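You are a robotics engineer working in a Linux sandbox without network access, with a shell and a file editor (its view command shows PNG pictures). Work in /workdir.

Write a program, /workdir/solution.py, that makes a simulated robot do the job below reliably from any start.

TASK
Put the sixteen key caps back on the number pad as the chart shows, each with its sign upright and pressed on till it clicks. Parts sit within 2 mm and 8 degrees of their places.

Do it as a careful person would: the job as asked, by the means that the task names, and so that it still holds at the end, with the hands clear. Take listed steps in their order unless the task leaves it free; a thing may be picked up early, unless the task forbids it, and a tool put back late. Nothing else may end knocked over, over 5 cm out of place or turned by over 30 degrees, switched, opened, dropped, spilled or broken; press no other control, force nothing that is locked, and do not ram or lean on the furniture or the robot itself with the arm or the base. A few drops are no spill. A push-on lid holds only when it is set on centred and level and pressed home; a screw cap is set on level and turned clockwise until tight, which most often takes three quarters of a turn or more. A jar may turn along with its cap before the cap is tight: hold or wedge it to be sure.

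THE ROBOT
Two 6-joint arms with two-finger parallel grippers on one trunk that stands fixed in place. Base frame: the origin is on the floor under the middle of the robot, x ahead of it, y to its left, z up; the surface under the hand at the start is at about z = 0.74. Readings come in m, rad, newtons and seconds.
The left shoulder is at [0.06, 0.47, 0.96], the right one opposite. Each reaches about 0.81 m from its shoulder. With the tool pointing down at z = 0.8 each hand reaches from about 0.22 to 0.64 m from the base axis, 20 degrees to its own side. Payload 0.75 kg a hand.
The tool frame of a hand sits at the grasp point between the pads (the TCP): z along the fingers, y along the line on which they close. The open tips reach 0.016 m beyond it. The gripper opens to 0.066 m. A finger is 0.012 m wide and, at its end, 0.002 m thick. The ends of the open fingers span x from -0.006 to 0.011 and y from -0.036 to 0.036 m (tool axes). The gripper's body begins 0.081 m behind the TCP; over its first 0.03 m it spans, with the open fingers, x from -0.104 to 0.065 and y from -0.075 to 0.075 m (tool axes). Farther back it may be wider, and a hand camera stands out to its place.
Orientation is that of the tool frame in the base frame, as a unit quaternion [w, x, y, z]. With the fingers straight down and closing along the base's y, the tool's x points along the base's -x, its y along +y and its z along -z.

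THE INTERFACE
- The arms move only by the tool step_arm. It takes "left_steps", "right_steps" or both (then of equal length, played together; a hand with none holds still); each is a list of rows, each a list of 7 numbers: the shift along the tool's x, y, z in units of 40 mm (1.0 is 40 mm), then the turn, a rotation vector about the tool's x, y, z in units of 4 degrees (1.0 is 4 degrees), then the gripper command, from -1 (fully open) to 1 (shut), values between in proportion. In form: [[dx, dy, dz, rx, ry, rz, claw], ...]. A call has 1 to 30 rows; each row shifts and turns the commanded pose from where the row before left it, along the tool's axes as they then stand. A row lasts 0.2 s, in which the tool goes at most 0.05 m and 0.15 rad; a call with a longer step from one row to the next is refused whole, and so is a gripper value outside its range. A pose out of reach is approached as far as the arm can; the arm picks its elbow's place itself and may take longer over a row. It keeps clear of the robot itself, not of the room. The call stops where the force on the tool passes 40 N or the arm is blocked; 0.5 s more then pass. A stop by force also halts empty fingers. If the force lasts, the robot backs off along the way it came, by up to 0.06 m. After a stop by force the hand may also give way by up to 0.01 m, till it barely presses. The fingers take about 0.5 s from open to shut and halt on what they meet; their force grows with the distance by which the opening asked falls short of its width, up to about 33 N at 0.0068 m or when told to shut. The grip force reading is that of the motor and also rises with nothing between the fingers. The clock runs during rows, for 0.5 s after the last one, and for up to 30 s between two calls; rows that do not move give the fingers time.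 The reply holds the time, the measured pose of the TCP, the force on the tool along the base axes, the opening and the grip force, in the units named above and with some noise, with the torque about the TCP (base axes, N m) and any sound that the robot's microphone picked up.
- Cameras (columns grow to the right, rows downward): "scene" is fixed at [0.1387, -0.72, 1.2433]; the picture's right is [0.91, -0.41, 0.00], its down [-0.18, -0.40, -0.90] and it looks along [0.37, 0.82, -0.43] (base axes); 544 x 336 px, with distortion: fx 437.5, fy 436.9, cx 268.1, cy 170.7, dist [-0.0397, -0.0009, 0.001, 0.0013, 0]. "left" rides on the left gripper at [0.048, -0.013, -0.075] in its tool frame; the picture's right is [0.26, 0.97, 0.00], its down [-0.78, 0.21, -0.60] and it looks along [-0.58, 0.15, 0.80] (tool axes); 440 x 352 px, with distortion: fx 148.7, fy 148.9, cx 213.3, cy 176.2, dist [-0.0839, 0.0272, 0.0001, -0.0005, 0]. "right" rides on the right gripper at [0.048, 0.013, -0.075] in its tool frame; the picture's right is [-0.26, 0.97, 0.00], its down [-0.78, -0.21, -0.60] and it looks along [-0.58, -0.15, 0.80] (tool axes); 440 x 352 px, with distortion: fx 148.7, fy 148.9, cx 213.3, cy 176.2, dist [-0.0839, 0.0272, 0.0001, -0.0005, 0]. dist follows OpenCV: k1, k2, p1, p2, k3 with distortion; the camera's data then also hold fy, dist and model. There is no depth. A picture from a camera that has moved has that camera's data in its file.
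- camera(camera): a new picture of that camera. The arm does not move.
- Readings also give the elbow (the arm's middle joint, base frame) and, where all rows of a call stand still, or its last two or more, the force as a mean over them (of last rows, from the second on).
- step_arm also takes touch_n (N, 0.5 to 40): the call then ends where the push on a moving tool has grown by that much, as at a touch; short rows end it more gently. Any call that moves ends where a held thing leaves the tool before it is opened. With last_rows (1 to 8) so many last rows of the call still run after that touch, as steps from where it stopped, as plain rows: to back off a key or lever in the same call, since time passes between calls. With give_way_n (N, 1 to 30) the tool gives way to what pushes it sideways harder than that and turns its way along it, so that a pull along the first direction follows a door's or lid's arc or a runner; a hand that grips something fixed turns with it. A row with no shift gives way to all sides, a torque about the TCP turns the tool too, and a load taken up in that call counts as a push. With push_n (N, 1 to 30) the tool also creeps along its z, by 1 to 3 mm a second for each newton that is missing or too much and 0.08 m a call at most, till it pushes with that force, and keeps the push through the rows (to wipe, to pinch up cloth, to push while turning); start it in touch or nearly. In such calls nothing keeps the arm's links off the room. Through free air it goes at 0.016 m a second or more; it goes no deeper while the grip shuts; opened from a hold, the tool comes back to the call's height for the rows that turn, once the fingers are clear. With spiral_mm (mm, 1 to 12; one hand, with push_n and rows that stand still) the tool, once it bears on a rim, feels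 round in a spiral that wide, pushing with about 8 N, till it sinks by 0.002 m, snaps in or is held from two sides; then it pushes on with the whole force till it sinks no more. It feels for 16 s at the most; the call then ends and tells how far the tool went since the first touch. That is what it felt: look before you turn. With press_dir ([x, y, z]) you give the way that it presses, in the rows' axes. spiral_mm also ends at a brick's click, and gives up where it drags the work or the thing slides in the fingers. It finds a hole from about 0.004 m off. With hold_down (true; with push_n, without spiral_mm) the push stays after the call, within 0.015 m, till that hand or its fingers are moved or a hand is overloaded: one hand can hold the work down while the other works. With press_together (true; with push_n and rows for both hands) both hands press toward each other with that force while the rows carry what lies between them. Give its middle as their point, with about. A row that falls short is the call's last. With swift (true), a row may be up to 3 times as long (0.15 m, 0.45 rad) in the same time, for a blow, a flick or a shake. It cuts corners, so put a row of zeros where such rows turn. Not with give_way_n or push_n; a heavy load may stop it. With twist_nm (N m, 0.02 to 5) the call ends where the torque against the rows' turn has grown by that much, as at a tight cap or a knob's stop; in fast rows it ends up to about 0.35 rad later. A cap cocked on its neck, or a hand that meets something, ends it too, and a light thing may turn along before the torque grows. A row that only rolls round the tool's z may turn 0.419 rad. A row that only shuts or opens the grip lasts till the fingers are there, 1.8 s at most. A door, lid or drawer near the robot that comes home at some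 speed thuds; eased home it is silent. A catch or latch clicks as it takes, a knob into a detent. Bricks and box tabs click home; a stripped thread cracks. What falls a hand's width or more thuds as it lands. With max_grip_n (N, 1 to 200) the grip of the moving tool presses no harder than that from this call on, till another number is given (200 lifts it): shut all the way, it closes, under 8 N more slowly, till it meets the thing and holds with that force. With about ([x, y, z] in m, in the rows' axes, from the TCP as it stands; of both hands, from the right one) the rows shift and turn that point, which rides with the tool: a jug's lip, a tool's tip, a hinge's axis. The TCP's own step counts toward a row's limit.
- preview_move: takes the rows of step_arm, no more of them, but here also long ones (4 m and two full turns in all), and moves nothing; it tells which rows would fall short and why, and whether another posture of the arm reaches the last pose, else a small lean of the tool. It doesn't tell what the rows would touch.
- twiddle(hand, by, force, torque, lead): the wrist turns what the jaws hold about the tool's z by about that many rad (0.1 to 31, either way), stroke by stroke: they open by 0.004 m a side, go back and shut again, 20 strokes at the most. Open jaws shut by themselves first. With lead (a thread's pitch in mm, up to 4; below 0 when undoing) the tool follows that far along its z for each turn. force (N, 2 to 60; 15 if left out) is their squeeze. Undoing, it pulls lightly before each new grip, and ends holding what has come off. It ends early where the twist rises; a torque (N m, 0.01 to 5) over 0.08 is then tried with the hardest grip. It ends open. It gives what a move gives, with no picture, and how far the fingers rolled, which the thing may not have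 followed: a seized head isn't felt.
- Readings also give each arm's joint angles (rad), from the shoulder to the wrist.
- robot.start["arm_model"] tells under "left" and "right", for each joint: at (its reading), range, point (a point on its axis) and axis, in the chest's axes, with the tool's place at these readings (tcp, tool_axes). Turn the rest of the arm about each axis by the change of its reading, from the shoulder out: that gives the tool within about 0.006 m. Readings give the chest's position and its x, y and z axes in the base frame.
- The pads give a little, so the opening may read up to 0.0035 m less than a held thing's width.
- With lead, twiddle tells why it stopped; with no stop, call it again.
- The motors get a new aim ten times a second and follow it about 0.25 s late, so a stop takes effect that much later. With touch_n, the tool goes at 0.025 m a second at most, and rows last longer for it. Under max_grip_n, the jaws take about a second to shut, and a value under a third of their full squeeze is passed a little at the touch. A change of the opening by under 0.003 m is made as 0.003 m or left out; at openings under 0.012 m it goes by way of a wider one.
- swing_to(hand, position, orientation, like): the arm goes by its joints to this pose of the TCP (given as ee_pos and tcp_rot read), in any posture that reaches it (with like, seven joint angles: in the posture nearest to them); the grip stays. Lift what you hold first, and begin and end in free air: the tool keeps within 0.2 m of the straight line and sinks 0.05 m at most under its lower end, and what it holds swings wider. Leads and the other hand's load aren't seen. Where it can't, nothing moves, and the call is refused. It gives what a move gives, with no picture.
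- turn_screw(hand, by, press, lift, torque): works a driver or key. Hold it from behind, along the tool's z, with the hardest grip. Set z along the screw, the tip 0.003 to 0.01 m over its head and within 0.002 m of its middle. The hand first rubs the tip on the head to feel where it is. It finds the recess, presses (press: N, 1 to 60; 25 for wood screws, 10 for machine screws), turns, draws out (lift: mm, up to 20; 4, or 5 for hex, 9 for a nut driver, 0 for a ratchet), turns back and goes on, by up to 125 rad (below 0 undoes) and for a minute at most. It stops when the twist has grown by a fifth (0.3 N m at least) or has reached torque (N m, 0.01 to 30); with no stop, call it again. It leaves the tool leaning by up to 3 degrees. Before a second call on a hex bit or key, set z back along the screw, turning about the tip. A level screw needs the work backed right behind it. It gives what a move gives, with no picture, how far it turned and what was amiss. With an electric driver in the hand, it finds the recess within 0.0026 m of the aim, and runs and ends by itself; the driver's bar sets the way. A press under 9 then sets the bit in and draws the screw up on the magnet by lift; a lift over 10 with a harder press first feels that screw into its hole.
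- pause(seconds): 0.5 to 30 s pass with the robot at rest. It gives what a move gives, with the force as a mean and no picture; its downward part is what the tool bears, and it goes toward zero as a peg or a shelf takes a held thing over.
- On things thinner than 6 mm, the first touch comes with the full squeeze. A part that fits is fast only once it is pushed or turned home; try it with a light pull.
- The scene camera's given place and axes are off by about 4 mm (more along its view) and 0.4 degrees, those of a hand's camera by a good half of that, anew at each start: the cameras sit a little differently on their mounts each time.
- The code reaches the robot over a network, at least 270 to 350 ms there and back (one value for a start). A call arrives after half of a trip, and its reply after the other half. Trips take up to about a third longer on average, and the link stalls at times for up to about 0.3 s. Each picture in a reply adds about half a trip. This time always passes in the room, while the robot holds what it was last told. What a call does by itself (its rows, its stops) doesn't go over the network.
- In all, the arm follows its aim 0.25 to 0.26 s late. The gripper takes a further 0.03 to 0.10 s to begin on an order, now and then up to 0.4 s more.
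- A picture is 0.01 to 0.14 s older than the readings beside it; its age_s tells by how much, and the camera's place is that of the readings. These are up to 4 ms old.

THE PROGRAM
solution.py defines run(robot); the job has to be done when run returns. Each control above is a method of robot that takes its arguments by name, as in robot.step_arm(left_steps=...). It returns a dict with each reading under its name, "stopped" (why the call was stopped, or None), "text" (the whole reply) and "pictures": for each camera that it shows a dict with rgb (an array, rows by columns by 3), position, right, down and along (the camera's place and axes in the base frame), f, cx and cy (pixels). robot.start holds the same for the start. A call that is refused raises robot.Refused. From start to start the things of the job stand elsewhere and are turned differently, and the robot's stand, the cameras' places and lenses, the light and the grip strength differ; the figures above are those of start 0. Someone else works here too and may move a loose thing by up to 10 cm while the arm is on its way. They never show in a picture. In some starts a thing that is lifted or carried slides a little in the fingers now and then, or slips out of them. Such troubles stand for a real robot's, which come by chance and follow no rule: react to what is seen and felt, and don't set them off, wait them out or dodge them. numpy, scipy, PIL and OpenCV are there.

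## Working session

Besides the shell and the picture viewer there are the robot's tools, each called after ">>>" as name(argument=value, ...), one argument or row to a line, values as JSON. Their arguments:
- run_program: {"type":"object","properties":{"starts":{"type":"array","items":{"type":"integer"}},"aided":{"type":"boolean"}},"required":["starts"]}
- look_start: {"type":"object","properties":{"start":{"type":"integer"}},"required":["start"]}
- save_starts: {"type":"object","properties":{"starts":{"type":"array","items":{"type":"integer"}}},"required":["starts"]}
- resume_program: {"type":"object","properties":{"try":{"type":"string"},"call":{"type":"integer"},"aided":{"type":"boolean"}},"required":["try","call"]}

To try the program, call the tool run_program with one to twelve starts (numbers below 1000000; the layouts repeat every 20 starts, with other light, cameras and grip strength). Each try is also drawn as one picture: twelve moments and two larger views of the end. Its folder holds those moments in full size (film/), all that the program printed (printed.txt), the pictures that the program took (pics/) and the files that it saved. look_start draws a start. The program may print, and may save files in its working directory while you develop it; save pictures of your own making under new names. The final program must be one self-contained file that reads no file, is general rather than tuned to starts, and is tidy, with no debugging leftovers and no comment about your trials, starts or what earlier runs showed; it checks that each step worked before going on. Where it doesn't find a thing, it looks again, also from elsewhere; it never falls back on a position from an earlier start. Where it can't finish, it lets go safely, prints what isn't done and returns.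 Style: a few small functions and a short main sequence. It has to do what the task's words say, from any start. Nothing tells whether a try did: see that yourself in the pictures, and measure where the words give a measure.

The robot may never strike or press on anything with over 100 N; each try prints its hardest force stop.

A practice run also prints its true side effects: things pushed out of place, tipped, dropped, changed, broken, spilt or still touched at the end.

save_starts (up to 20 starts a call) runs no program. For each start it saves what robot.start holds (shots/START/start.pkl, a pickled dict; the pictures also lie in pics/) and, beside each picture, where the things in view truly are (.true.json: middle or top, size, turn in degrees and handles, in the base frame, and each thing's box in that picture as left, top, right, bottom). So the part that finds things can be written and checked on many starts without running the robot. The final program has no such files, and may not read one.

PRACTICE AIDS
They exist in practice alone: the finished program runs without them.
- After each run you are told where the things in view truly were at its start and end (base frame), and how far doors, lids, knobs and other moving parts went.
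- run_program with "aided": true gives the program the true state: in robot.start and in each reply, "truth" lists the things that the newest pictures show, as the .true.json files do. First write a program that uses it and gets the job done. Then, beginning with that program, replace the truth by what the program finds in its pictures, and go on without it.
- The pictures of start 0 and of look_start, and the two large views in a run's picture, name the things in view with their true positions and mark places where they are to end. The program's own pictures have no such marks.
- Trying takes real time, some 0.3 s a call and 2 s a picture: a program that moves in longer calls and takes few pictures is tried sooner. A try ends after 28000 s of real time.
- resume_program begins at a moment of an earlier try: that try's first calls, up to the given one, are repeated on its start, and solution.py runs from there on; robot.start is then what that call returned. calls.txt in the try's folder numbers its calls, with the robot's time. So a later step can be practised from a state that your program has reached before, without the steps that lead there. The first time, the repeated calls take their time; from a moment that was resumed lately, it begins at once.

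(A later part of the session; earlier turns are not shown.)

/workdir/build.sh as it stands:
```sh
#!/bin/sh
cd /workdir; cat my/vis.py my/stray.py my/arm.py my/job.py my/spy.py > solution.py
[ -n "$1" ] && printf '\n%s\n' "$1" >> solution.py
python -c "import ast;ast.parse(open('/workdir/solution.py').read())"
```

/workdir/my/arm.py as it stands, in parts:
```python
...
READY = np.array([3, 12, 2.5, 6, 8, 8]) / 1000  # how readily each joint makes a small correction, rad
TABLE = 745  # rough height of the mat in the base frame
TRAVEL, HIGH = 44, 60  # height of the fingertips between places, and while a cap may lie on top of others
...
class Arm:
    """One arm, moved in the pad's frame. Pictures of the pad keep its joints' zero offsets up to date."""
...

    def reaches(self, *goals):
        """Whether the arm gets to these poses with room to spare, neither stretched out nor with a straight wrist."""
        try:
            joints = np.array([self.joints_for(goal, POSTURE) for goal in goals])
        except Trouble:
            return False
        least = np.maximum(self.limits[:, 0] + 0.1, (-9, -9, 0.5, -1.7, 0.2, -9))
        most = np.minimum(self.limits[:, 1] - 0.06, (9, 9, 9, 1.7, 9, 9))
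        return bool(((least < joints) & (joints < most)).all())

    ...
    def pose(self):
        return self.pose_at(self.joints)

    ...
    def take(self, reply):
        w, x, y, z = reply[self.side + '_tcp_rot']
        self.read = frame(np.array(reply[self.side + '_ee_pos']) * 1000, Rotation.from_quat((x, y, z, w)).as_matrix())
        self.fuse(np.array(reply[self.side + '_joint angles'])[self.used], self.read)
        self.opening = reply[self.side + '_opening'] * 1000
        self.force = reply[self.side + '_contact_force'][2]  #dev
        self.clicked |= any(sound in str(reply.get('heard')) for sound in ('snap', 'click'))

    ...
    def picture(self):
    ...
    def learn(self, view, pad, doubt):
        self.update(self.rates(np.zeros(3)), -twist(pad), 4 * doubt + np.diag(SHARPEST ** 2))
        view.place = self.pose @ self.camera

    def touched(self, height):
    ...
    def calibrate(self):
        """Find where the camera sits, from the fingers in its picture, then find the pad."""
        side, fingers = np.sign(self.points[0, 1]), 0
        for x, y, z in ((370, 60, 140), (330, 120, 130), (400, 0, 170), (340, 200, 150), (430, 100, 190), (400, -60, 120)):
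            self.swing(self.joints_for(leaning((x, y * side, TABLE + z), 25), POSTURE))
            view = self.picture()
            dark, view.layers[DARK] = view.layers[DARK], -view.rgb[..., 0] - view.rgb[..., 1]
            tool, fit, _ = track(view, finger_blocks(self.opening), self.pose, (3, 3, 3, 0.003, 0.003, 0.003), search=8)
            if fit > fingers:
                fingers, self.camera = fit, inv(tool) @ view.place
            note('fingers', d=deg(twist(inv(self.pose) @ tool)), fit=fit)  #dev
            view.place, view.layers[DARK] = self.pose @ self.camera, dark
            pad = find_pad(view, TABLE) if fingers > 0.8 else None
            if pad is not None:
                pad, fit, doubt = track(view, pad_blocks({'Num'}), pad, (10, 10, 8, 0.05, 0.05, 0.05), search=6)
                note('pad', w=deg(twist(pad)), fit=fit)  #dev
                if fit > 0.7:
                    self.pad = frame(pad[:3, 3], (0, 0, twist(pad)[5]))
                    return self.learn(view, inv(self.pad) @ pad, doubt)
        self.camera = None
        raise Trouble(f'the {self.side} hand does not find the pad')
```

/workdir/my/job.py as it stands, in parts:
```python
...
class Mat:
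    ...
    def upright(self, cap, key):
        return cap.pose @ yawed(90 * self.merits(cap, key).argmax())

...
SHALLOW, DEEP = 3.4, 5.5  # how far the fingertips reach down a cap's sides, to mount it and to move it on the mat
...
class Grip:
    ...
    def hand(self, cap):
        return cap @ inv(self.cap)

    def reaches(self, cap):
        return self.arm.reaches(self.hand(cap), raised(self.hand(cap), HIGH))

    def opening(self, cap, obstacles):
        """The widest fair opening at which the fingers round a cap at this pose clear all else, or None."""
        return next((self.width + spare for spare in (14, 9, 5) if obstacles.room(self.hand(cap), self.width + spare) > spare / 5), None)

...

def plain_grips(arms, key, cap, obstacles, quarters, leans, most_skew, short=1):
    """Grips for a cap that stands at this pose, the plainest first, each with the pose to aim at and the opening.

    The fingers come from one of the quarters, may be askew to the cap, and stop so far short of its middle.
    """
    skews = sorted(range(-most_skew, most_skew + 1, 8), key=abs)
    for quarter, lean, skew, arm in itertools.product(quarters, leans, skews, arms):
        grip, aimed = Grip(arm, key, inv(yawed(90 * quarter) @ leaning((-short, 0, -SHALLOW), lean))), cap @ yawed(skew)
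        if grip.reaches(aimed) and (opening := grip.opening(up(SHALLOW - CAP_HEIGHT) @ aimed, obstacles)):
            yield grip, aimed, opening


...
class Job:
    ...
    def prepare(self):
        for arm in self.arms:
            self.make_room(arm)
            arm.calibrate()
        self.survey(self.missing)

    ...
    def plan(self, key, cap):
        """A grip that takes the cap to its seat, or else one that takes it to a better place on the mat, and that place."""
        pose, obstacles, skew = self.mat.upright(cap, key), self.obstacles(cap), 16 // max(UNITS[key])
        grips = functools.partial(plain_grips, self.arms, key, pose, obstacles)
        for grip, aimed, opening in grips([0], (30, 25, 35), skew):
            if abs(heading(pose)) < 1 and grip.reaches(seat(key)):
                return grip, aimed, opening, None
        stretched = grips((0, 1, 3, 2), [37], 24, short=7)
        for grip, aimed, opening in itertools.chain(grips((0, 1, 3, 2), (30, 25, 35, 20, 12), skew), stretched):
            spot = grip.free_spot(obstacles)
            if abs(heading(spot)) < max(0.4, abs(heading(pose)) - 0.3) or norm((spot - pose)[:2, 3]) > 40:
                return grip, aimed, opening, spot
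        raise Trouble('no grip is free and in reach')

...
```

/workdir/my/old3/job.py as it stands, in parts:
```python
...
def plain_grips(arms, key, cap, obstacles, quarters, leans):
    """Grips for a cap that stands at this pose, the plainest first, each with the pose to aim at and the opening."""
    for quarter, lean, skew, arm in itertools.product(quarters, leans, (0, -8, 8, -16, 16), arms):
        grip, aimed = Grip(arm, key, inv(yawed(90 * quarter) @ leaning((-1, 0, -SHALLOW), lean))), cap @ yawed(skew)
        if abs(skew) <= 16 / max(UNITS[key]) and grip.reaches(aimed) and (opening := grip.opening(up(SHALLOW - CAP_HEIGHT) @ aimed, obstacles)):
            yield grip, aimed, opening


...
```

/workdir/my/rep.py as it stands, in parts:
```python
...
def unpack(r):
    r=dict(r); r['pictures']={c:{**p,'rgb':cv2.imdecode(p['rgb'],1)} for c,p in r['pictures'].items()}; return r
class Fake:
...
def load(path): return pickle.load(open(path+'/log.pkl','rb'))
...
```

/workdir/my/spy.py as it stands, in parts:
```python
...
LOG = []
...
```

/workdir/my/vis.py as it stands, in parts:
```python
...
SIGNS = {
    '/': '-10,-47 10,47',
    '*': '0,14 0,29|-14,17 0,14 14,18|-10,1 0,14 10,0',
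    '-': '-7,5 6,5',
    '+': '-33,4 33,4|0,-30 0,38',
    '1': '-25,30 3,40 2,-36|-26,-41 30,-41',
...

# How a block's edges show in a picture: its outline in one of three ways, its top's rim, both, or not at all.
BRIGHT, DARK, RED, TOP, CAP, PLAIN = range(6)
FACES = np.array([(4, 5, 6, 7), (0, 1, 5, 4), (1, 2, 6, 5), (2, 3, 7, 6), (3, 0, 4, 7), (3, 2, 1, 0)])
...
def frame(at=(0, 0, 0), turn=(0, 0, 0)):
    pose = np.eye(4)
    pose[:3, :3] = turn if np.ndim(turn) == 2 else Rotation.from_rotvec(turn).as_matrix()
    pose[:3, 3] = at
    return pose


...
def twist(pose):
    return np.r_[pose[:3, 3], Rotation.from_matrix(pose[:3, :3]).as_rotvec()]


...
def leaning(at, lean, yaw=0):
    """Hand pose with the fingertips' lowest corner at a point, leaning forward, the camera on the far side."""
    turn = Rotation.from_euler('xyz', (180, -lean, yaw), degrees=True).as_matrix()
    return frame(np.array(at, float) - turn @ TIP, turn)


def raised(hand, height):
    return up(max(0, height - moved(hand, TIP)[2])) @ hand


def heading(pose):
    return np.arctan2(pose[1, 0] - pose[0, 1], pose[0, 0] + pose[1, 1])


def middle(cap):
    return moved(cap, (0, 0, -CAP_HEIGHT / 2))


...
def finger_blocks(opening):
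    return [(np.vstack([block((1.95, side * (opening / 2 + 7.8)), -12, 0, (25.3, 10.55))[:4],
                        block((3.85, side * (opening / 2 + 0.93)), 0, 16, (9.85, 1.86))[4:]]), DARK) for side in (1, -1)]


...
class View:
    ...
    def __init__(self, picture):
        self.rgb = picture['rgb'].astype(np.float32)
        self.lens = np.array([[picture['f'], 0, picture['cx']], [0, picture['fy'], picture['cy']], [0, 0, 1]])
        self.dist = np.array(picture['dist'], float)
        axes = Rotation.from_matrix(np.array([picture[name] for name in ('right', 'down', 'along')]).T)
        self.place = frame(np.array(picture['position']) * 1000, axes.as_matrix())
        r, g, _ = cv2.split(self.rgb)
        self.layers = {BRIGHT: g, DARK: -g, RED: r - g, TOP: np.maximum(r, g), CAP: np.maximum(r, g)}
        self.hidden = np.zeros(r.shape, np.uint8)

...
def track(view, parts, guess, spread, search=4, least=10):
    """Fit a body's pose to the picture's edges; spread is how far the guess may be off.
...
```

```bash
cd /workdir/my; python - <<'E'
def sub(f,a,b):
    s=open(f).read(); assert s.count(a)==1,(f,a,s.count(a)); open(f,'w').write(s.replace(a,b))
sub('job.py','''def plain_grips(arms, key, cap, obstacles, quarters, leans, most_skew, short=1):
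    """Grips for a cap that stands at this pose, the plainest first, each with the pose to aim at and the opening.

    The fingers come from one of the quarters, may be askew to the cap, and stop so far short of its middle.
    """
''','''def plain_grips(arms, key, cap, obstacles, quarters, leans, most_skew, spare=SPARE):
    """Grips for a cap that stands at this pose, the plainest first, each with the pose to aim at and the opening."""
''')
sub('job.py',"leaning((-short, 0, -SHALLOW), lean))), cap @","leaning((-1, 0, -SHALLOW), lean))), cap @")
sub('job.py',"if grip.reaches(aimed) and (opening","if grip.reaches(aimed, spare) and (opening")
sub('job.py',"[37], 24, short=7)","[37], 24, SPARE / 2)")
sub('job.py','''    def reaches(self, cap):
        return self.arm.reaches(self.hand(cap), raised(self.hand(cap), HIGH))''','''    def reaches(self, cap, spare=SPARE):
        return self.arm.reaches(self.hand(cap), raised(self.hand(cap), HIGH), spare=spare)''')
sub('arm.py',"def reaches(self, *goals):","def reaches(self, *goals, spare=SPARE):")
sub('arm.py',"self.limits[:, 1] - 0.06","self.limits[:, 1] - spare")
sub('arm.py',"TABLE = 745","SPARE = 0.06  # how far the joints stay short of their upper limits, rad\nTABLE = 745")
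E
cat > t45.py <<'E'
from rep import *
import glob
def cams(pattern='*'):
  for f in sorted(glob.glob('cal/%s.pkl'%pattern)):
    start,items=pickle.load(open(f,'rb')); done=set()
    for side,sw,pic in items:
        if side in done: continue
        done.add(side); arm=Arm(Fake(start),side); arm.take(sw)
        class Rb:
            def camera(s,camera): return unpack(pic)
        arm.robot=Rb(); yield f[4:-4]+side[0],arm,arm.picture()
if __name__=='__main__':
  rows=[]
  for name,arm,view in cams(sys.argv[1] if len(sys.argv)>1 else '*'):
    r,g,b=cv2.split(view.rgb); row=[]
    for layer in (-r-g, b-2*r, 0.5*b-1.5*r-0.5*g, -2*r):
        view.layers[DARK]=layer
        res=[track(view,finger_blocks(arm.opening),arm.pose@frame(off),(3,3,3,.003,.003,.003),search=8)[:2] for off in ((0,0,0),(2,0,-3),(-2,0,3),(4,0,-6),(-4,0,6))]
        tool,fit=max(res,key=lambda x:x[1]); row.append([*twist(inv(arm.pose)@tool)[:3],fit,res[0][1]])
    rows.append(row); row=np.array(row)
    if row[:,3:].min()<0.85: print(name,row[:,3].round(2),row[:,4].round(2),row[0,:3].round(1),(row[1:,:3]-row[0,:3]).round(1).tolist())
  rows=np.array(rows); print(len(rows),'best',rows[:,:,3].mean(0),rows[:,:,3].min(0),'single',rows[:,:,4].mean(0),rows[:,:,4].min(0))
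  d=rows[:,1:,:3]-rows[:,:1,:3]; print(d.mean(0),d.std(0),abs(d).max(0),sep='\n'); print(rows[:,:,:3].mean(0),rows[:,:,:3].std(0),sep='\n')
E
python t45.py
```

```text
015_start11r [0.8  0.93 0.9  0.87] [0.8  0.92 0.88 0.86] [ 3.3 -1.6 -3. ] [[-0.1, 0.0, -0.1], [-0.0, 0.0, -0.1], [-0.0, 0.0, -0.2]]
015_start9r [0.96 0.98 0.96 0.96] [0.66 0.7  0.69 0.69] [ 3.2 -0.8 -4. ] [[0.0, 0.0, -0.1], [0.0, 0.0, -0.1], [-0.0, 0.0, 0.0]]
027_start22r [0.88 0.96 0.95 0.9 ] [0.47 0.95 0.93 0.89] [-1.6 -1.4  3.5] [[-0.0, 0.0, -0.1], [-0.0, 0.0, -0.3], [-0.0, 0.0, -0.3]]
028_start27r [0.95 0.99 0.96 0.95] [0.68 0.69 0.68 0.68] [-1.7 -0.4  4.8] [[0.0, -0.0, -0.0], [-0.0, -0.0, -0.0], [-0.0, -0.0, 0.0]]
029_start22r [0.9  0.95 0.95 0.93] [0.52 0.95 0.51 0.5 ] [-2.2 -1.   4.8] [[0.1, 0.0, -0.5], [0.1, 0.1, -0.6], [0.0, 0.0, -0.3]]
43 best [0.96 0.98 0.97 0.97] [0.8  0.93 0.9  0.87] single [0.92 0.97 0.94 0.94] [0.47 0.69 0.51 0.5 ]
[[ 0.    0.   -0.04]
 [-0.    0.   -0.  ]
 [-0.01  0.    0.02]]
[[0.03 0.01 0.17]
 [0.04 0.01 0.18]
 [0.03 0.02 0.15]]
[[0.11 0.08 0.59]
 [0.11 0.05 0.58]
 [0.07 0.05 0.37]]
[[ 0.09 -0.2   0.37]
 [ 0.09 -0.19  0.33]
 [ 0.08 -0.19  0.37]
 [ 0.08 -0.2   0.4 ]]
[[2.24 1.46 2.47]
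 [2.23 1.45 2.43]
 [2.25 1.45 2.46]
 [2.25 1.45 2.49]]
```

```bash
cd /workdir/my; python - <<'E'
def sub(f,a,b):
    s=open(f).read(); assert s.count(a)==1,(f,a,s.count(a)); open(f,'w').write(s.replace(a,b))
sub('vis.py',"""# How a block's edges show in a picture: its outline in one of three ways, its top's rim, both, or not at all.
BRIGHT, DARK, RED, TOP, CAP, PLAIN = range(6)""","""# How a block's edges show in a picture: its outline in one of four ways, its top's rim, both, or not at all.
BRIGHT, DARK, RED, GREY_ON_WOOD, TOP, CAP, PLAIN = range(7)""")
sub('vis.py',"(9.85, 1.86))[4:]]), DARK) for side","(9.85, 1.86))[4:]]), GREY_ON_WOOD) for side")
sub('vis.py',"""        r, g, _ = cv2.split(self.rgb)
        self.layers = {BRIGHT: g, DARK: -g, RED: r - g, TOP""","""        r, g, b = cv2.split(self.rgb)
        self.layers = {BRIGHT: g, DARK: -g, RED: r - g, GREY_ON_WOOD: b - 2 * r, TOP""")
sub('arm.py',"""            dark, view.layers[DARK] = view.layers[DARK], -view.rgb[..., 0] - view.rgb[..., 1]
            tool, fit, _ = track(view, finger_blocks(self.opening), self.pose, (3, 3, 3, 0.003, 0.003, 0.003), search=8)
""","""            guesses = [self.pose @ frame((-0.6 * depth, 0, depth)) for depth in (0, -3, 3, -6, 6)]
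            fits = [track(view, finger_blocks(self.opening), guess, (3, 3, 3, 0.003, 0.003, 0.003), search=8) for guess in guesses]
            tool, fit, _ = max(fits, key=lambda found: found[1])
""")
sub('arm.py',"            view.place, view.layers[DARK] = self.pose @ self.camera, dark\n","            view.place = self.pose @ self.camera\n")
E
grep -n "view.place = self.pose @ self.camera" -B8 -A12 arm.py | tail -32
cat > exp2.py <<'E'

def main(robot):
    job = Job(robot)
    job.prepare()
    fits = [(e[1][0][0], round(float(e[2]['fit']), 2)) for e in LOG if e[0] == 'note' and e[1][0] in ('fingers', 'pad')]
    print(*(f'{a}{b}' for a, b in fits))
    names = job.mat.names(job.missing)
    print(len(job.mat.caps), len(names), 'low', sorted((round(float(c.scores[list(SIGNS).index(k)].max()), 2), k) for k, c in names.items())[:3],
          'turned', [k for k, c in names.items() if abs(heading(job.mat.upright(c, k))) > 0.4])
E
cd ..; ./build.sh "$(cat my/exp2.py)"
```

```text
227:        view.place = self.pose @ self.camera
228-
229-    def touched(self, height):
230-        """Take bearings from the fingertips resting on a level of this height."""
231-        note('touch', tip=self.tip, F=self.force)  #dev
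232-        self.update(self.rates(self.tip)[2:3], [height - self.tip[2]], 0.1 ** 2)
233-
234-    def look(self, mounted, held=None):
235-        """Take a picture, mark what the gripper and the held cap hide, and take bearings from the pad."""
236-        view = self.picture()
237-        for hull, side in itertools.product(GRIPPER, (1, -1)):
238-            view.paint(view.hidden, moved(inv(self.camera), (hull + (0, self.opening / 2, 0)) * (1, side, 1)), 255, 3)
239-        if held is not None:
--
260-            self.swing(self.joints_for(leaning((x, y * side, TABLE + z), 25), POSTURE))
261-            view = self.picture()
262-            guesses = [self.pose @ frame((-0.6 * depth, 0, depth)) for depth in (0, -3, 3, -6, 6)]
263-            fits = [track(view, finger_blocks(self.opening), guess, (3, 3, 3, 0.003, 0.003, 0.003), search=8) for guess in guesses]
264-            tool, fit, _ = max(fits, key=lambda found: found[1])
265-            if fit > fingers:
266-                fingers, self.camera = fit, inv(tool) @ view.place
267-            note('fingers', d=deg(twist(inv(self.pose) @ tool)), fit=fit)  #dev
268:            view.place = self.pose @ self.camera
269-            pad = find_pad(view, TABLE) if fingers > 0.8 else None
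270-            if pad is not None:
271-                pad, fit, doubt = track(view, pad_blocks({'Num'}), pad, (10, 10, 8, 0.05, 0.05, 0.05), search=6)
272-                note('pad', w=deg(twist(pad)), fit=fit)  #dev
273-                if fit > 0.7:
274-                    self.pad = frame(pad[:3, 3], (0, 0, twist(pad)[5]))
275-                    return self.learn(view, inv(self.pad) @ pad, doubt)
276-        self.camera = None
277-        raise Trouble(f'the {self.side} hand does not find the pad')
```

>>> run_program(
  starts=[22,32,33,34,35,36,37,38,39,40,41,42],
  aided=true,
)

```text
start 22: the program ran to its end; ended at 31 s after 16 calls; force stops 0; side effects: none; picture: runs/030_start22/film.png
truly, at the start (base frame, m): key cap middle [0.582, 0.093, 0.753], turned -94.0 degrees; key cap middle [0.52, -0.192, 0.753], turned -85.0 degrees; key cap middle [0.452, 0.038, 0.753], turned -77.0 degrees; key cap middle [0.455, 0.092, 0.753], turned -85.0 degrees; key cap middle [0.454, -0.247, 0.753], turned -81.0 degrees; key cap middle [0.522, 0.143, 0.753], turned -85.0 degrees; key cap middle [0.521, 0.042, 0.753], turned -93.0 degrees; key cap middle [0.587, -0.191, 0.753], turned -100.0 degrees; key cap middle [0.452, 0.145, 0.753], turned -79.0 degrees; key cap middle [0.517, -0.247, 0.753], turned -94.0 degrees; key cap middle [0.457, -0.194, 0.753], turned -86.0 degrees; key cap middle [0.523, -0.142, 0.753], turned -79.0 degrees; key cap middle [0.453, -0.141, 0.753], turned -80.0 degrees; key cap middle [0.518, 0.096, 0.753], turned -90.0 degrees; key cap middle [0.584, 0.043, 0.753], turned -91.0 degrees; key cap middle [0.586, -0.142, 0.753], turned -96.0 degrees
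truly, at the end (base frame, m): key cap middle [0.582, 0.093, 0.753], turned -94.0 degrees; key cap middle [0.52, -0.192, 0.753], turned -85.0 degrees; key cap middle [0.452, 0.038, 0.753], turned -77.0 degrees; key cap middle [0.455, 0.092, 0.753], turned -85.0 degrees; key cap middle [0.454, -0.247, 0.753], turned -81.0 degrees; key cap middle [0.522, 0.143, 0.753], turned -85.0 degrees; key cap middle [0.521, 0.042, 0.753], turned -93.0 degrees; key cap middle [0.587, -0.191, 0.753], turned -100.0 degrees; key cap middle [0.452, 0.145, 0.753], turned -79.0 degrees; key cap middle [0.517, -0.247, 0.753], turned -94.0 degrees; key cap middle [0.457, -0.194, 0.753], turned -86.0 degrees; key cap middle [0.523, -0.142, 0.753], turned -79.0 degrees; key cap middle [0.453, -0.141, 0.753], turned -80.0 degrees; key cap middle [0.518, 0.096, 0.753], turned -90.0 degrees; key cap middle [0.584, 0.043, 0.753], turned -91.0 degrees; key cap middle [0.586, -0.142, 0.753], turned -96.0 degrees
f0.96 p0.92 f0.98 p0.92 p0.87 p0.92 p0.88 p0.93
16 16 low [(0.86, '-'), (0.97, '*'), (0.97, '/')] turned []
real 45 cpu 7

start 32: the program ran to its end; ended at 32 s after 16 calls; force stops 0; side effects: none; picture: runs/030_start32/film.png
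truly, at the start (base frame, m): key cap middle [0.582, 0.093, 0.753], turned -94.0 degrees; key cap middle [0.52, -0.192, 0.753], turned -85.0 degrees; key cap middle [0.452, 0.038, 0.753], turned -77.0 degrees; key cap middle [0.455, 0.092, 0.753], turned -85.0 degrees; key cap middle [0.454, -0.247, 0.753], turned -81.0 degrees; key cap middle [0.522, 0.143, 0.753], turned -85.0 degrees; key cap middle [0.521, 0.042, 0.753], turned -93.0 degrees; key cap middle [0.587, -0.191, 0.753], turned -100.0 degrees; key cap middle [0.452, 0.145, 0.753], turned -79.0 degrees; key cap middle [0.517, -0.247, 0.753], turned -94.0 degrees; key cap middle [0.457, -0.194, 0.753], turned -86.0 degrees; key cap middle [0.523, -0.142, 0.753], turned -79.0 degrees; key cap middle [0.453, -0.141, 0.753], turned -80.0 degrees; key cap middle [0.518, 0.096, 0.753], turned -90.0 degrees; key cap middle [0.584, 0.043, 0.753], turned -91.0 degrees; key cap middle [0.586, -0.142, 0.753], turned -96.0 degrees
truly, at the end (base frame, m): key cap middle [0.582, 0.093, 0.753], turned -94.0 degrees; key cap middle [0.52, -0.192, 0.753], turned -85.0 degrees; key cap middle [0.452, 0.038, 0.753], turned -77.0 degrees; key cap middle [0.455, 0.092, 0.753], turned -85.0 degrees; key cap middle [0.454, -0.247, 0.753], turned -81.0 degrees; key cap middle [0.522, 0.143, 0.753], turned -85.0 degrees; key cap middle [0.521, 0.042, 0.753], turned -93.0 degrees; key cap middle [0.587, -0.191, 0.753], turned -100.0 degrees; key cap middle [0.452, 0.145, 0.753], turned -79.0 degrees; key cap middle [0.517, -0.247, 0.753], turned -94.0 degrees; key cap middle [0.457, -0.194, 0.753], turned -86.0 degrees; key cap middle [0.523, -0.142, 0.753], turned -79.0 degrees; key cap middle [0.453, -0.141, 0.753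], turned -80.0 degrees; key cap middle [0.518, 0.096, 0.753], turned -90.0 degrees; key cap middle [0.584, 0.043, 0.753], turned -91.0 degrees; key cap middle [0.586, -0.142, 0.753], turned -96.0 degrees
f0.96 p0.89 f0.96 p0.99 p0.2 p0.42 p0.89 p0.97
16 16 low [(0.86, '4'), (0.89, 'Del'), (0.9, '6')] turned []
real 48 cpu 7

start 33: the program ran to its end; ended at 56 s after 25 calls; force stops 0; side effects: none; picture: runs/030_start33/film.png
truly, at the start (base frame, m): key cap middle [0.582, 0.093, 0.753], turned -94.0 degrees; key cap middle [0.52, -0.192, 0.753], turned -85.0 degrees; key cap middle [0.452, 0.038, 0.753], turned -77.0 degrees; key cap middle [0.455, 0.092, 0.753], turned -85.0 degrees; key cap middle [0.454, -0.247, 0.753], turned -81.0 degrees; key cap middle [0.522, 0.143, 0.753], turned -85.0 degrees; key cap middle [0.521, 0.042, 0.753], turned -93.0 degrees; key cap middle [0.587, -0.191, 0.753], turned -100.0 degrees; key cap middle [0.452, 0.145, 0.753], turned -79.0 degrees; key cap middle [0.517, -0.247, 0.753], turned -94.0 degrees; key cap middle [0.457, -0.194, 0.753], turned -86.0 degrees; key cap middle [0.523, -0.142, 0.753], turned -79.0 degrees; key cap middle [0.453, -0.141, 0.753], turned -80.0 degrees; key cap middle [0.518, 0.096, 0.753], turned -90.0 degrees; key cap middle [0.584, 0.043, 0.753], turned -91.0 degrees; key cap middle [0.586, -0.142, 0.753], turned -96.0 degrees
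truly, at the end (base frame, m): key cap middle [0.582, 0.093, 0.753], turned -94.0 degrees; key cap middle [0.52, -0.192, 0.753], turned -85.0 degrees; key cap middle [0.452, 0.038, 0.753], turned -77.0 degrees; key cap middle [0.455, 0.092, 0.753], turned -85.0 degrees; key cap middle [0.454, -0.247, 0.753], turned -81.0 degrees; key cap middle [0.522, 0.143, 0.753], turned -85.0 degrees; key cap middle [0.521, 0.042, 0.753], turned -93.0 degrees; key cap middle [0.587, -0.191, 0.753], turned -100.0 degrees; key cap middle [0.452, 0.145, 0.753], turned -79.0 degrees; key cap middle [0.517, -0.247, 0.753], turned -94.0 degrees; key cap middle [0.435, -0.216, 0.753], turned -100.0 degrees; key cap middle [0.523, -0.142, 0.753], turned -79.0 degrees; key cap middle [0.453, -0.141, 0.753], turned -80.0 degrees; key cap middle [0.518, 0.096, 0.753], turned -90.0 degrees; key cap middle [0.584, 0.043, 0.753], turned -91.0 degrees; key cap middle [0.586, -0.142, 0.753], turned -96.0 degrees
f1.0 p0.96 f1.0 p0.97 p0.91 p0.94 p0.9 p0.93 p0.88 p0.89 p0.93
16 16 low [(0.8, '-'), (0.95, '1'), (0.97, '+')] turned []
real 71 cpu 8

start 34: the program ran to its end; ended at 32 s after 16 calls; force stops 0; side effects: none; picture: runs/030_start34/film.png
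truly, at the start (base frame, m): key cap middle [0.582, 0.093, 0.753], turned -94.0 degrees; key cap middle [0.52, -0.192, 0.753], turned -85.0 degrees; key cap middle [0.452, 0.038, 0.753], turned -77.0 degrees; key cap middle [0.455, 0.092, 0.753], turned -85.0 degrees; key cap middle [0.454, -0.246, 0.753], turned -81.0 degrees; key cap middle [0.522, 0.143, 0.753], turned -85.0 degrees; key cap middle [0.521, 0.042, 0.753], turned -93.0 degrees; key cap middle [0.587, -0.191, 0.753], turned -100.0 degrees; key cap middle [0.452, 0.145, 0.753], turned -79.0 degrees; key cap middle [0.517, -0.247, 0.753], turned -94.0 degrees; key cap middle [0.457, -0.194, 0.753], turned -86.0 degrees; key cap middle [0.523, -0.142, 0.753], turned -79.0 degrees; key cap middle [0.453, -0.141, 0.753], turned -80.0 degrees; key cap middle [0.517, 0.096, 0.753], turned -90.0 degrees; key cap middle [0.584, 0.043, 0.753], turned -91.0 degrees; key cap middle [0.586, -0.142, 0.753], turned -96.0 degrees
truly, at the end (base frame, m): key cap middle [0.582, 0.093, 0.753], turned -94.0 degrees; key cap middle [0.52, -0.192, 0.753], turned -85.0 degrees; key cap middle [0.452, 0.038, 0.753], turned -77.0 degrees; key cap middle [0.455, 0.092, 0.753], turned -85.0 degrees; key cap middle [0.454, -0.246, 0.753], turned -81.0 degrees; key cap middle [0.522, 0.143, 0.753], turned -85.0 degrees; key cap middle [0.521, 0.042, 0.753], turned -93.0 degrees; key cap middle [0.587, -0.191, 0.753], turned -100.0 degrees; key cap middle [0.452, 0.145, 0.753], turned -79.0 degrees; key cap middle [0.517, -0.247, 0.753], turned -94.0 degrees; key cap middle [0.457, -0.194, 0.753], turned -86.0 degrees; key cap middle [0.523, -0.142, 0.753], turned -79.0 degrees; key cap middle [0.453, -0.141, 0.753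], turned -80.0 degrees; key cap middle [0.517, 0.096, 0.753], turned -90.0 degrees; key cap middle [0.584, 0.043, 0.753], turned -91.0 degrees; key cap middle [0.586, -0.142, 0.753], turned -96.0 degrees
f1.0 p0.95 f1.0 p0.95 p0.91 p0.98 p0.91 p0.93
16 16 low [(0.66, 'Del'), (0.86, '-'), (0.9, '4')] turned []
real 46 cpu 7

start 35: the program ran to its end; ended at 32 s after 16 calls; force stops 0; side effects: none; picture: runs/030_start35/film.png
truly, at the start (base frame, m): key cap middle [0.582, 0.093, 0.753], turned -94.0 degrees; key cap middle [0.52, -0.192, 0.753], turned -85.0 degrees; key cap middle [0.452, 0.038, 0.753], turned -77.0 degrees; key cap middle [0.455, 0.092, 0.753], turned -85.0 degrees; key cap middle [0.454, -0.246, 0.753], turned -81.0 degrees; key cap middle [0.522, 0.143, 0.753], turned -85.0 degrees; key cap middle [0.521, 0.042, 0.753], turned -93.0 degrees; key cap middle [0.587, -0.191, 0.753], turned -100.0 degrees; key cap middle [0.452, 0.145, 0.753], turned -79.0 degrees; key cap middle [0.517, -0.247, 0.753], turned -94.0 degrees; key cap middle [0.457, -0.194, 0.753], turned -86.0 degrees; key cap middle [0.523, -0.142, 0.753], turned -79.0 degrees; key cap middle [0.453, -0.141, 0.753], turned -80.0 degrees; key cap middle [0.517, 0.096, 0.753], turned -90.0 degrees; key cap middle [0.584, 0.043, 0.753], turned -91.0 degrees; key cap middle [0.586, -0.142, 0.753], turned -96.0 degrees
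truly, at the end (base frame, m): key cap middle [0.582, 0.093, 0.753], turned -94.0 degrees; key cap middle [0.52, -0.192, 0.753], turned -85.0 degrees; key cap middle [0.452, 0.038, 0.753], turned -77.0 degrees; key cap middle [0.455, 0.092, 0.753], turned -85.0 degrees; key cap middle [0.454, -0.246, 0.753], turned -81.0 degrees; key cap middle [0.522, 0.143, 0.753], turned -85.0 degrees; key cap middle [0.521, 0.042, 0.753], turned -93.0 degrees; key cap middle [0.587, -0.191, 0.753], turned -100.0 degrees; key cap middle [0.452, 0.145, 0.753], turned -79.0 degrees; key cap middle [0.517, -0.247, 0.753], turned -94.0 degrees; key cap middle [0.457, -0.194, 0.753], turned -86.0 degrees; key cap middle [0.523, -0.142, 0.753], turned -79.0 degrees; key cap middle [0.453, -0.141, 0.753], turned -80.0 degrees; key cap middle [0.517, 0.096, 0.753], turned -90.0 degrees; key cap middle [0.584, 0.043, 0.753], turned -91.0 degrees; key cap middle [0.586, -0.142, 0.753], turned -96.0 degrees
f0.99 p0.95 f1.0 p0.92 p0.89 p0.96 p0.89 p0.91
16 16 low [(0.8, '-'), (0.89, 'Del'), (0.9, '4')] turned []
real 47 cpu 7

start 36: the program ran to its end; ended at 32 s after 16 calls; force stops 0; side effects: none; picture: runs/030_start36/film.png
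truly, at the start (base frame, m): key cap middle [0.582, 0.093, 0.753], turned -94.0 degrees; key cap middle [0.52, -0.192, 0.753], turned -85.0 degrees; key cap middle [0.452, 0.038, 0.753], turned -77.0 degrees; key cap middle [0.455, 0.092, 0.753], turned -85.0 degrees; key cap middle [0.454, -0.247, 0.753], turned -81.0 degrees; key cap middle [0.522, 0.143, 0.753], turned -85.0 degrees; key cap middle [0.521, 0.042, 0.753], turned -93.0 degrees; key cap middle [0.587, -0.191, 0.753], turned -100.0 degrees; key cap middle [0.452, 0.145, 0.753], turned -79.0 degrees; key cap middle [0.517, -0.247, 0.753], turned -94.0 degrees; key cap middle [0.457, -0.194, 0.753], turned -86.0 degrees; key cap middle [0.523, -0.142, 0.753], turned -79.0 degrees; key cap middle [0.453, -0.141, 0.753], turned -80.0 degrees; key cap middle [0.518, 0.096, 0.753], turned -90.0 degrees; key cap middle [0.584, 0.043, 0.753], turned -91.0 degrees; key cap middle [0.586, -0.142, 0.753], turned -96.0 degrees
truly, at the end (base frame, m): key cap middle [0.582, 0.093, 0.753], turned -94.0 degrees; key cap middle [0.52, -0.192, 0.753], turned -85.0 degrees; key cap middle [0.452, 0.038, 0.753], turned -77.0 degrees; key cap middle [0.455, 0.092, 0.753], turned -85.0 degrees; key cap middle [0.454, -0.247, 0.753], turned -81.0 degrees; key cap middle [0.522, 0.143, 0.753], turned -85.0 degrees; key cap middle [0.521, 0.042, 0.753], turned -93.0 degrees; key cap middle [0.587, -0.191, 0.753], turned -100.0 degrees; key cap middle [0.452, 0.145, 0.753], turned -79.0 degrees; key cap middle [0.517, -0.247, 0.753], turned -94.0 degrees; key cap middle [0.457, -0.194, 0.753], turned -86.0 degrees; key cap middle [0.523, -0.142, 0.753], turned -79.0 degrees; key cap middle [0.453, -0.141, 0.753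], turned -80.0 degrees; key cap middle [0.518, 0.096, 0.753], turned -90.0 degrees; key cap middle [0.584, 0.043, 0.753], turned -91.0 degrees; key cap middle [0.586, -0.142, 0.753], turned -96.0 degrees
f1.0 p0.9 f1.0 p0.98 p0.87 p0.89 p0.89 p0.95
16 16 low [(0.46, '-'), (0.51, 'Del'), (0.82, '4')] turned []
real 43 cpu 7

start 37: the program ran to its end; ended at 33 s after 16 calls; force stops 0; side effects: none; picture: runs/030_start37/film.png
truly, at the start (base frame, m): key cap middle [0.582, 0.093, 0.753], turned -94.0 degrees; key cap middle [0.52, -0.192, 0.753], turned -85.0 degrees; key cap middle [0.452, 0.038, 0.753], turned -77.0 degrees; key cap middle [0.455, 0.092, 0.753], turned -85.0 degrees; key cap middle [0.454, -0.247, 0.753], turned -81.0 degrees; key cap middle [0.522, 0.143, 0.753], turned -85.0 degrees; key cap middle [0.521, 0.042, 0.753], turned -93.0 degrees; key cap middle [0.587, -0.191, 0.753], turned -100.0 degrees; key cap middle [0.452, 0.145, 0.753], turned -79.0 degrees; key cap middle [0.517, -0.247, 0.753], turned -94.0 degrees; key cap middle [0.457, -0.194, 0.753], turned -86.0 degrees; key cap middle [0.523, -0.142, 0.753], turned -79.0 degrees; key cap middle [0.453, -0.141, 0.753], turned -80.0 degrees; key cap middle [0.518, 0.096, 0.753], turned -90.0 degrees; key cap middle [0.584, 0.043, 0.753], turned -91.0 degrees; key cap middle [0.586, -0.142, 0.753], turned -96.0 degrees
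truly, at the end (base frame, m): key cap middle [0.582, 0.093, 0.753], turned -94.0 degrees; key cap middle [0.52, -0.192, 0.753], turned -85.0 degrees; key cap middle [0.452, 0.038, 0.753], turned -77.0 degrees; key cap middle [0.455, 0.092, 0.753], turned -85.0 degrees; key cap middle [0.454, -0.247, 0.753], turned -81.0 degrees; key cap middle [0.522, 0.143, 0.753], turned -85.0 degrees; key cap middle [0.521, 0.042, 0.753], turned -93.0 degrees; key cap middle [0.587, -0.191, 0.753], turned -100.0 degrees; key cap middle [0.452, 0.145, 0.753], turned -79.0 degrees; key cap middle [0.517, -0.247, 0.753], turned -94.0 degrees; key cap middle [0.457, -0.194, 0.753], turned -86.0 degrees; key cap middle [0.523, -0.142, 0.753], turned -79.0 degrees; key cap middle [0.453, -0.141, 0.753], turned -80.0 degrees; key cap middle [0.518, 0.096, 0.753], turned -90.0 degrees; key cap middle [0.584, 0.043, 0.753], turned -91.0 degrees; key cap middle [0.586, -0.142, 0.753], turned -96.0 degrees
f0.97 p0.84 f1.0 p0.97 p0.8 p0.91 p0.89 p0.95
16 16 low [(0.64, 'Del'), (0.84, '-'), (0.95, '0')] turned []
real 45 cpu 7

start 38: the program ran to its end; ended at 32 s after 16 calls; force stops 0; side effects: none; picture: runs/030_start38/film.png
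truly, at the start (base frame, m): key cap middle [0.582, 0.093, 0.753], turned -94.0 degrees; key cap middle [0.52, -0.192, 0.753], turned -85.0 degrees; key cap middle [0.452, 0.038, 0.753], turned -77.0 degrees; key cap middle [0.455, 0.092, 0.753], turned -85.0 degrees; key cap middle [0.454, -0.247, 0.753], turned -81.0 degrees; key cap middle [0.522, 0.143, 0.753], turned -85.0 degrees; key cap middle [0.521, 0.042, 0.753], turned -93.0 degrees; key cap middle [0.587, -0.191, 0.753], turned -100.0 degrees; key cap middle [0.452, 0.145, 0.753], turned -79.0 degrees; key cap middle [0.517, -0.247, 0.753], turned -94.0 degrees; key cap middle [0.457, -0.194, 0.753], turned -86.0 degrees; key cap middle [0.523, -0.142, 0.753], turned -79.0 degrees; key cap middle [0.453, -0.141, 0.753], turned -80.0 degrees; key cap middle [0.518, 0.096, 0.753], turned -90.0 degrees; key cap middle [0.584, 0.043, 0.753], turned -91.0 degrees; key cap middle [0.586, -0.142, 0.753], turned -96.0 degrees
truly, at the end (base frame, m): key cap middle [0.582, 0.093, 0.753], turned -94.0 degrees; key cap middle [0.52, -0.192, 0.753], turned -85.0 degrees; key cap middle [0.452, 0.038, 0.753], turned -77.0 degrees; key cap middle [0.455, 0.092, 0.753], turned -85.0 degrees; key cap middle [0.454, -0.247, 0.753], turned -81.0 degrees; key cap middle [0.522, 0.143, 0.753], turned -85.0 degrees; key cap middle [0.521, 0.042, 0.753], turned -93.0 degrees; key cap middle [0.587, -0.191, 0.753], turned -100.0 degrees; key cap middle [0.452, 0.145, 0.753], turned -79.0 degrees; key cap middle [0.517, -0.247, 0.753], turned -94.0 degrees; key cap middle [0.457, -0.194, 0.753], turned -86.0 degrees; key cap middle [0.523, -0.142, 0.753], turned -79.0 degrees; key cap middle [0.453, -0.141, 0.753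], turned -80.0 degrees; key cap middle [0.518, 0.096, 0.753], turned -90.0 degrees; key cap middle [0.584, 0.043, 0.753], turned -91.0 degrees; key cap middle [0.586, -0.142, 0.753], turned -96.0 degrees
f0.99 p0.86 f1.0 p0.94 p0.89 p0.95 p0.91 p0.97
16 16 low [(0.56, 'Del'), (0.74, '-'), (0.93, '4')] turned []
real 47 cpu 7

start 39: the program ran to its end; ended at 33 s after 16 calls; force stops 0; side effects: none; picture: runs/030_start39/film.png
truly, at the start (base frame, m): key cap middle [0.582, 0.093, 0.753], turned -94.0 degrees; key cap middle [0.52, -0.192, 0.753], turned -85.0 degrees; key cap middle [0.452, 0.038, 0.753], turned -77.0 degrees; key cap middle [0.455, 0.092, 0.753], turned -85.0 degrees; key cap middle [0.454, -0.247, 0.753], turned -81.0 degrees; key cap middle [0.522, 0.143, 0.753], turned -85.0 degrees; key cap middle [0.521, 0.042, 0.753], turned -93.0 degrees; key cap middle [0.587, -0.191, 0.753], turned -100.0 degrees; key cap middle [0.452, 0.145, 0.753], turned -79.0 degrees; key cap middle [0.517, -0.247, 0.753], turned -94.0 degrees; key cap middle [0.457, -0.194, 0.753], turned -86.0 degrees; key cap middle [0.523, -0.142, 0.753], turned -79.0 degrees; key cap middle [0.453, -0.141, 0.753], turned -80.0 degrees; key cap middle [0.518, 0.096, 0.753], turned -90.0 degrees; key cap middle [0.584, 0.043, 0.753], turned -91.0 degrees; key cap middle [0.586, -0.142, 0.753], turned -96.0 degrees
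truly, at the end (base frame, m): key cap middle [0.582, 0.093, 0.753], turned -94.0 degrees; key cap middle [0.52, -0.192, 0.753], turned -85.0 degrees; key cap middle [0.452, 0.038, 0.753], turned -77.0 degrees; key cap middle [0.455, 0.092, 0.753], turned -85.0 degrees; key cap middle [0.454, -0.247, 0.753], turned -81.0 degrees; key cap middle [0.522, 0.143, 0.753], turned -85.0 degrees; key cap middle [0.521, 0.042, 0.753], turned -93.0 degrees; key cap middle [0.587, -0.191, 0.753], turned -100.0 degrees; key cap middle [0.452, 0.145, 0.753], turned -79.0 degrees; key cap middle [0.517, -0.247, 0.753], turned -94.0 degrees; key cap middle [0.457, -0.194, 0.753], turned -86.0 degrees; key cap middle [0.523, -0.142, 0.753], turned -79.0 degrees; key cap middle [0.453, -0.141, 0.753], turned -80.0 degrees; key cap middle [0.518, 0.096, 0.753], turned -90.0 degrees; key cap middle [0.584, 0.043, 0.753], turned -91.0 degrees; key cap middle [0.586, -0.142, 0.753], turned -96.0 degrees
f0.99 p0.89 f1.0 p0.98 p0.84 p0.92 p0.91 p0.97
16 16 low [(0.77, 'Del'), (0.85, '-'), (0.93, '9')] turned []
real 45 cpu 7

start 40: the program ran to its end; ended at 33 s after 16 calls; force stops 0; side effects: none; picture: runs/030_start40/film.png
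truly, at the start (base frame, m): key cap middle [0.582, 0.093, 0.753], turned -94.0 degrees; key cap middle [0.52, -0.192, 0.753], turned -85.0 degrees; key cap middle [0.452, 0.038, 0.753], turned -77.0 degrees; key cap middle [0.455, 0.092, 0.753], turned -85.0 degrees; key cap middle [0.454, -0.247, 0.753], turned -81.0 degrees; key cap middle [0.522, 0.143, 0.753], turned -85.0 degrees; key cap middle [0.521, 0.042, 0.753], turned -93.0 degrees; key cap middle [0.587, -0.191, 0.753], turned -100.0 degrees; key cap middle [0.452, 0.145, 0.753], turned -79.0 degrees; key cap middle [0.517, -0.247, 0.753], turned -94.0 degrees; key cap middle [0.457, -0.194, 0.753], turned -86.0 degrees; key cap middle [0.523, -0.142, 0.753], turned -79.0 degrees; key cap middle [0.453, -0.141, 0.753], turned -80.0 degrees; key cap middle [0.518, 0.096, 0.753], turned -90.0 degrees; key cap middle [0.584, 0.043, 0.753], turned -91.0 degrees; key cap middle [0.586, -0.142, 0.753], turned -96.0 degrees
truly, at the end (base frame, m): key cap middle [0.582, 0.093, 0.753], turned -94.0 degrees; key cap middle [0.52, -0.192, 0.753], turned -85.0 degrees; key cap middle [0.452, 0.038, 0.753], turned -77.0 degrees; key cap middle [0.455, 0.092, 0.753], turned -85.0 degrees; key cap middle [0.454, -0.247, 0.753], turned -81.0 degrees; key cap middle [0.522, 0.143, 0.753], turned -85.0 degrees; key cap middle [0.521, 0.042, 0.753], turned -93.0 degrees; key cap middle [0.587, -0.191, 0.753], turned -100.0 degrees; key cap middle [0.452, 0.145, 0.753], turned -79.0 degrees; key cap middle [0.517, -0.247, 0.753], turned -94.0 degrees; key cap middle [0.457, -0.194, 0.753], turned -86.0 degrees; key cap middle [0.523, -0.142, 0.753], turned -79.0 degrees; key cap middle [0.453, -0.141, 0.753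], turned -80.0 degrees; key cap middle [0.518, 0.096, 0.753], turned -90.0 degrees; key cap middle [0.584, 0.043, 0.753], turned -91.0 degrees; key cap middle [0.586, -0.142, 0.753], turned -96.0 degrees
f0.99 p0.9 f1.0 p0.95 p0.89 p0.95 p0.91 p0.96
16 16 low [(0.7, 'Del'), (0.79, '-'), (0.91, '9')] turned []
real 45 cpu 7

start 41: the program ran to its end; ended at 32 s after 16 calls; force stops 0; side effects: none; picture: runs/030_start41/film.png
truly, at the start (base frame, m): key cap middle [0.582, 0.093, 0.753], turned -94.0 degrees; key cap middle [0.52, -0.192, 0.753], turned -85.0 degrees; key cap middle [0.452, 0.038, 0.753], turned -77.0 degrees; key cap middle [0.455, 0.092, 0.753], turned -85.0 degrees; key cap middle [0.454, -0.247, 0.753], turned -81.0 degrees; key cap middle [0.522, 0.143, 0.753], turned -85.0 degrees; key cap middle [0.521, 0.042, 0.753], turned -93.0 degrees; key cap middle [0.587, -0.191, 0.753], turned -100.0 degrees; key cap middle [0.452, 0.145, 0.753], turned -79.0 degrees; key cap middle [0.517, -0.247, 0.753], turned -94.0 degrees; key cap middle [0.457, -0.194, 0.753], turned -86.0 degrees; key cap middle [0.523, -0.142, 0.753], turned -79.0 degrees; key cap middle [0.453, -0.141, 0.753], turned -80.0 degrees; key cap middle [0.518, 0.096, 0.753], turned -90.0 degrees; key cap middle [0.584, 0.043, 0.753], turned -91.0 degrees; key cap middle [0.586, -0.142, 0.753], turned -96.0 degrees
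truly, at the end (base frame, m): key cap middle [0.582, 0.093, 0.753], turned -94.0 degrees; key cap middle [0.52, -0.192, 0.753], turned -85.0 degrees; key cap middle [0.452, 0.038, 0.753], turned -77.0 degrees; key cap middle [0.455, 0.092, 0.753], turned -85.0 degrees; key cap middle [0.454, -0.247, 0.753], turned -81.0 degrees; key cap middle [0.522, 0.143, 0.753], turned -85.0 degrees; key cap middle [0.521, 0.042, 0.753], turned -93.0 degrees; key cap middle [0.587, -0.191, 0.753], turned -100.0 degrees; key cap middle [0.452, 0.145, 0.753], turned -79.0 degrees; key cap middle [0.517, -0.247, 0.753], turned -94.0 degrees; key cap middle [0.457, -0.194, 0.753], turned -86.0 degrees; key cap middle [0.523, -0.142, 0.753], turned -79.0 degrees; key cap middle [0.453, -0.141, 0.753], turned -80.0 degrees; key cap middle [0.518, 0.096, 0.753], turned -90.0 degrees; key cap middle [0.584, 0.043, 0.753], turned -91.0 degrees; key cap middle [0.586, -0.142, 0.753], turned -96.0 degrees
f1.0 p0.95 f1.0 p0.96 p0.9 p0.94 p0.89 p0.95
16 16 low [(0.61, 'Del'), (0.93, '0'), (0.93, '5')] turned []
real 45 cpu 7

start 42: the program ran to its end; ended at 33 s after 16 calls; force stops 0; side effects: none; picture: runs/030_start42/film.png
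truly, at the start (base frame, m): key cap middle [0.582, 0.093, 0.753], turned -94.0 degrees; key cap middle [0.52, -0.192, 0.753], turned -85.0 degrees; key cap middle [0.452, 0.038, 0.753], turned -77.0 degrees; key cap middle [0.455, 0.092, 0.753], turned -85.0 degrees; key cap middle [0.454, -0.247, 0.753], turned -81.0 degrees; key cap middle [0.522, 0.143, 0.753], turned -85.0 degrees; key cap middle [0.521, 0.042, 0.753], turned -93.0 degrees; key cap middle [0.587, -0.191, 0.753], turned -100.0 degrees; key cap middle [0.452, 0.145, 0.753], turned -79.0 degrees; key cap middle [0.517, -0.247, 0.753], turned -94.0 degrees; key cap middle [0.457, -0.194, 0.753], turned -86.0 degrees; key cap middle [0.523, -0.142, 0.753], turned -79.0 degrees; key cap middle [0.453, -0.141, 0.753], turned -80.0 degrees; key cap middle [0.518, 0.096, 0.753], turned -90.0 degrees; key cap middle [0.584, 0.043, 0.753], turned -91.0 degrees; key cap middle [0.586, -0.142, 0.753], turned -96.0 degrees
truly, at the end (base frame, m): key cap middle [0.582, 0.093, 0.753], turned -94.0 degrees; key cap middle [0.52, -0.192, 0.753], turned -85.0 degrees; key cap middle [0.452, 0.038, 0.753], turned -77.0 degrees; key cap middle [0.455, 0.092, 0.753], turned -85.0 degrees; key cap middle [0.454, -0.247, 0.753], turned -81.0 degrees; key cap middle [0.522, 0.143, 0.753], turned -85.0 degrees; key cap middle [0.521, 0.042, 0.753], turned -93.0 degrees; key cap middle [0.587, -0.191, 0.753], turned -100.0 degrees; key cap middle [0.452, 0.145, 0.753], turned -79.0 degrees; key cap middle [0.517, -0.247, 0.753], turned -94.0 degrees; key cap middle [0.457, -0.194, 0.753], turned -86.0 degrees; key cap middle [0.523, -0.142, 0.753], turned -79.0 degrees; key cap middle [0.453, -0.141, 0.753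], turned -80.0 degrees; key cap middle [0.518, 0.096, 0.753], turned -90.0 degrees; key cap middle [0.584, 0.043, 0.753], turned -91.0 degrees; key cap middle [0.586, -0.142, 0.753], turned -96.0 degrees
f1.0 p0.88 f1.0 p0.95 p0.88 p0.93 p0.92 p0.97
16 16 low [(0.85, 'Del'), (0.9, '-'), (0.94, '9')] turned []
real 45 cpu 7
```

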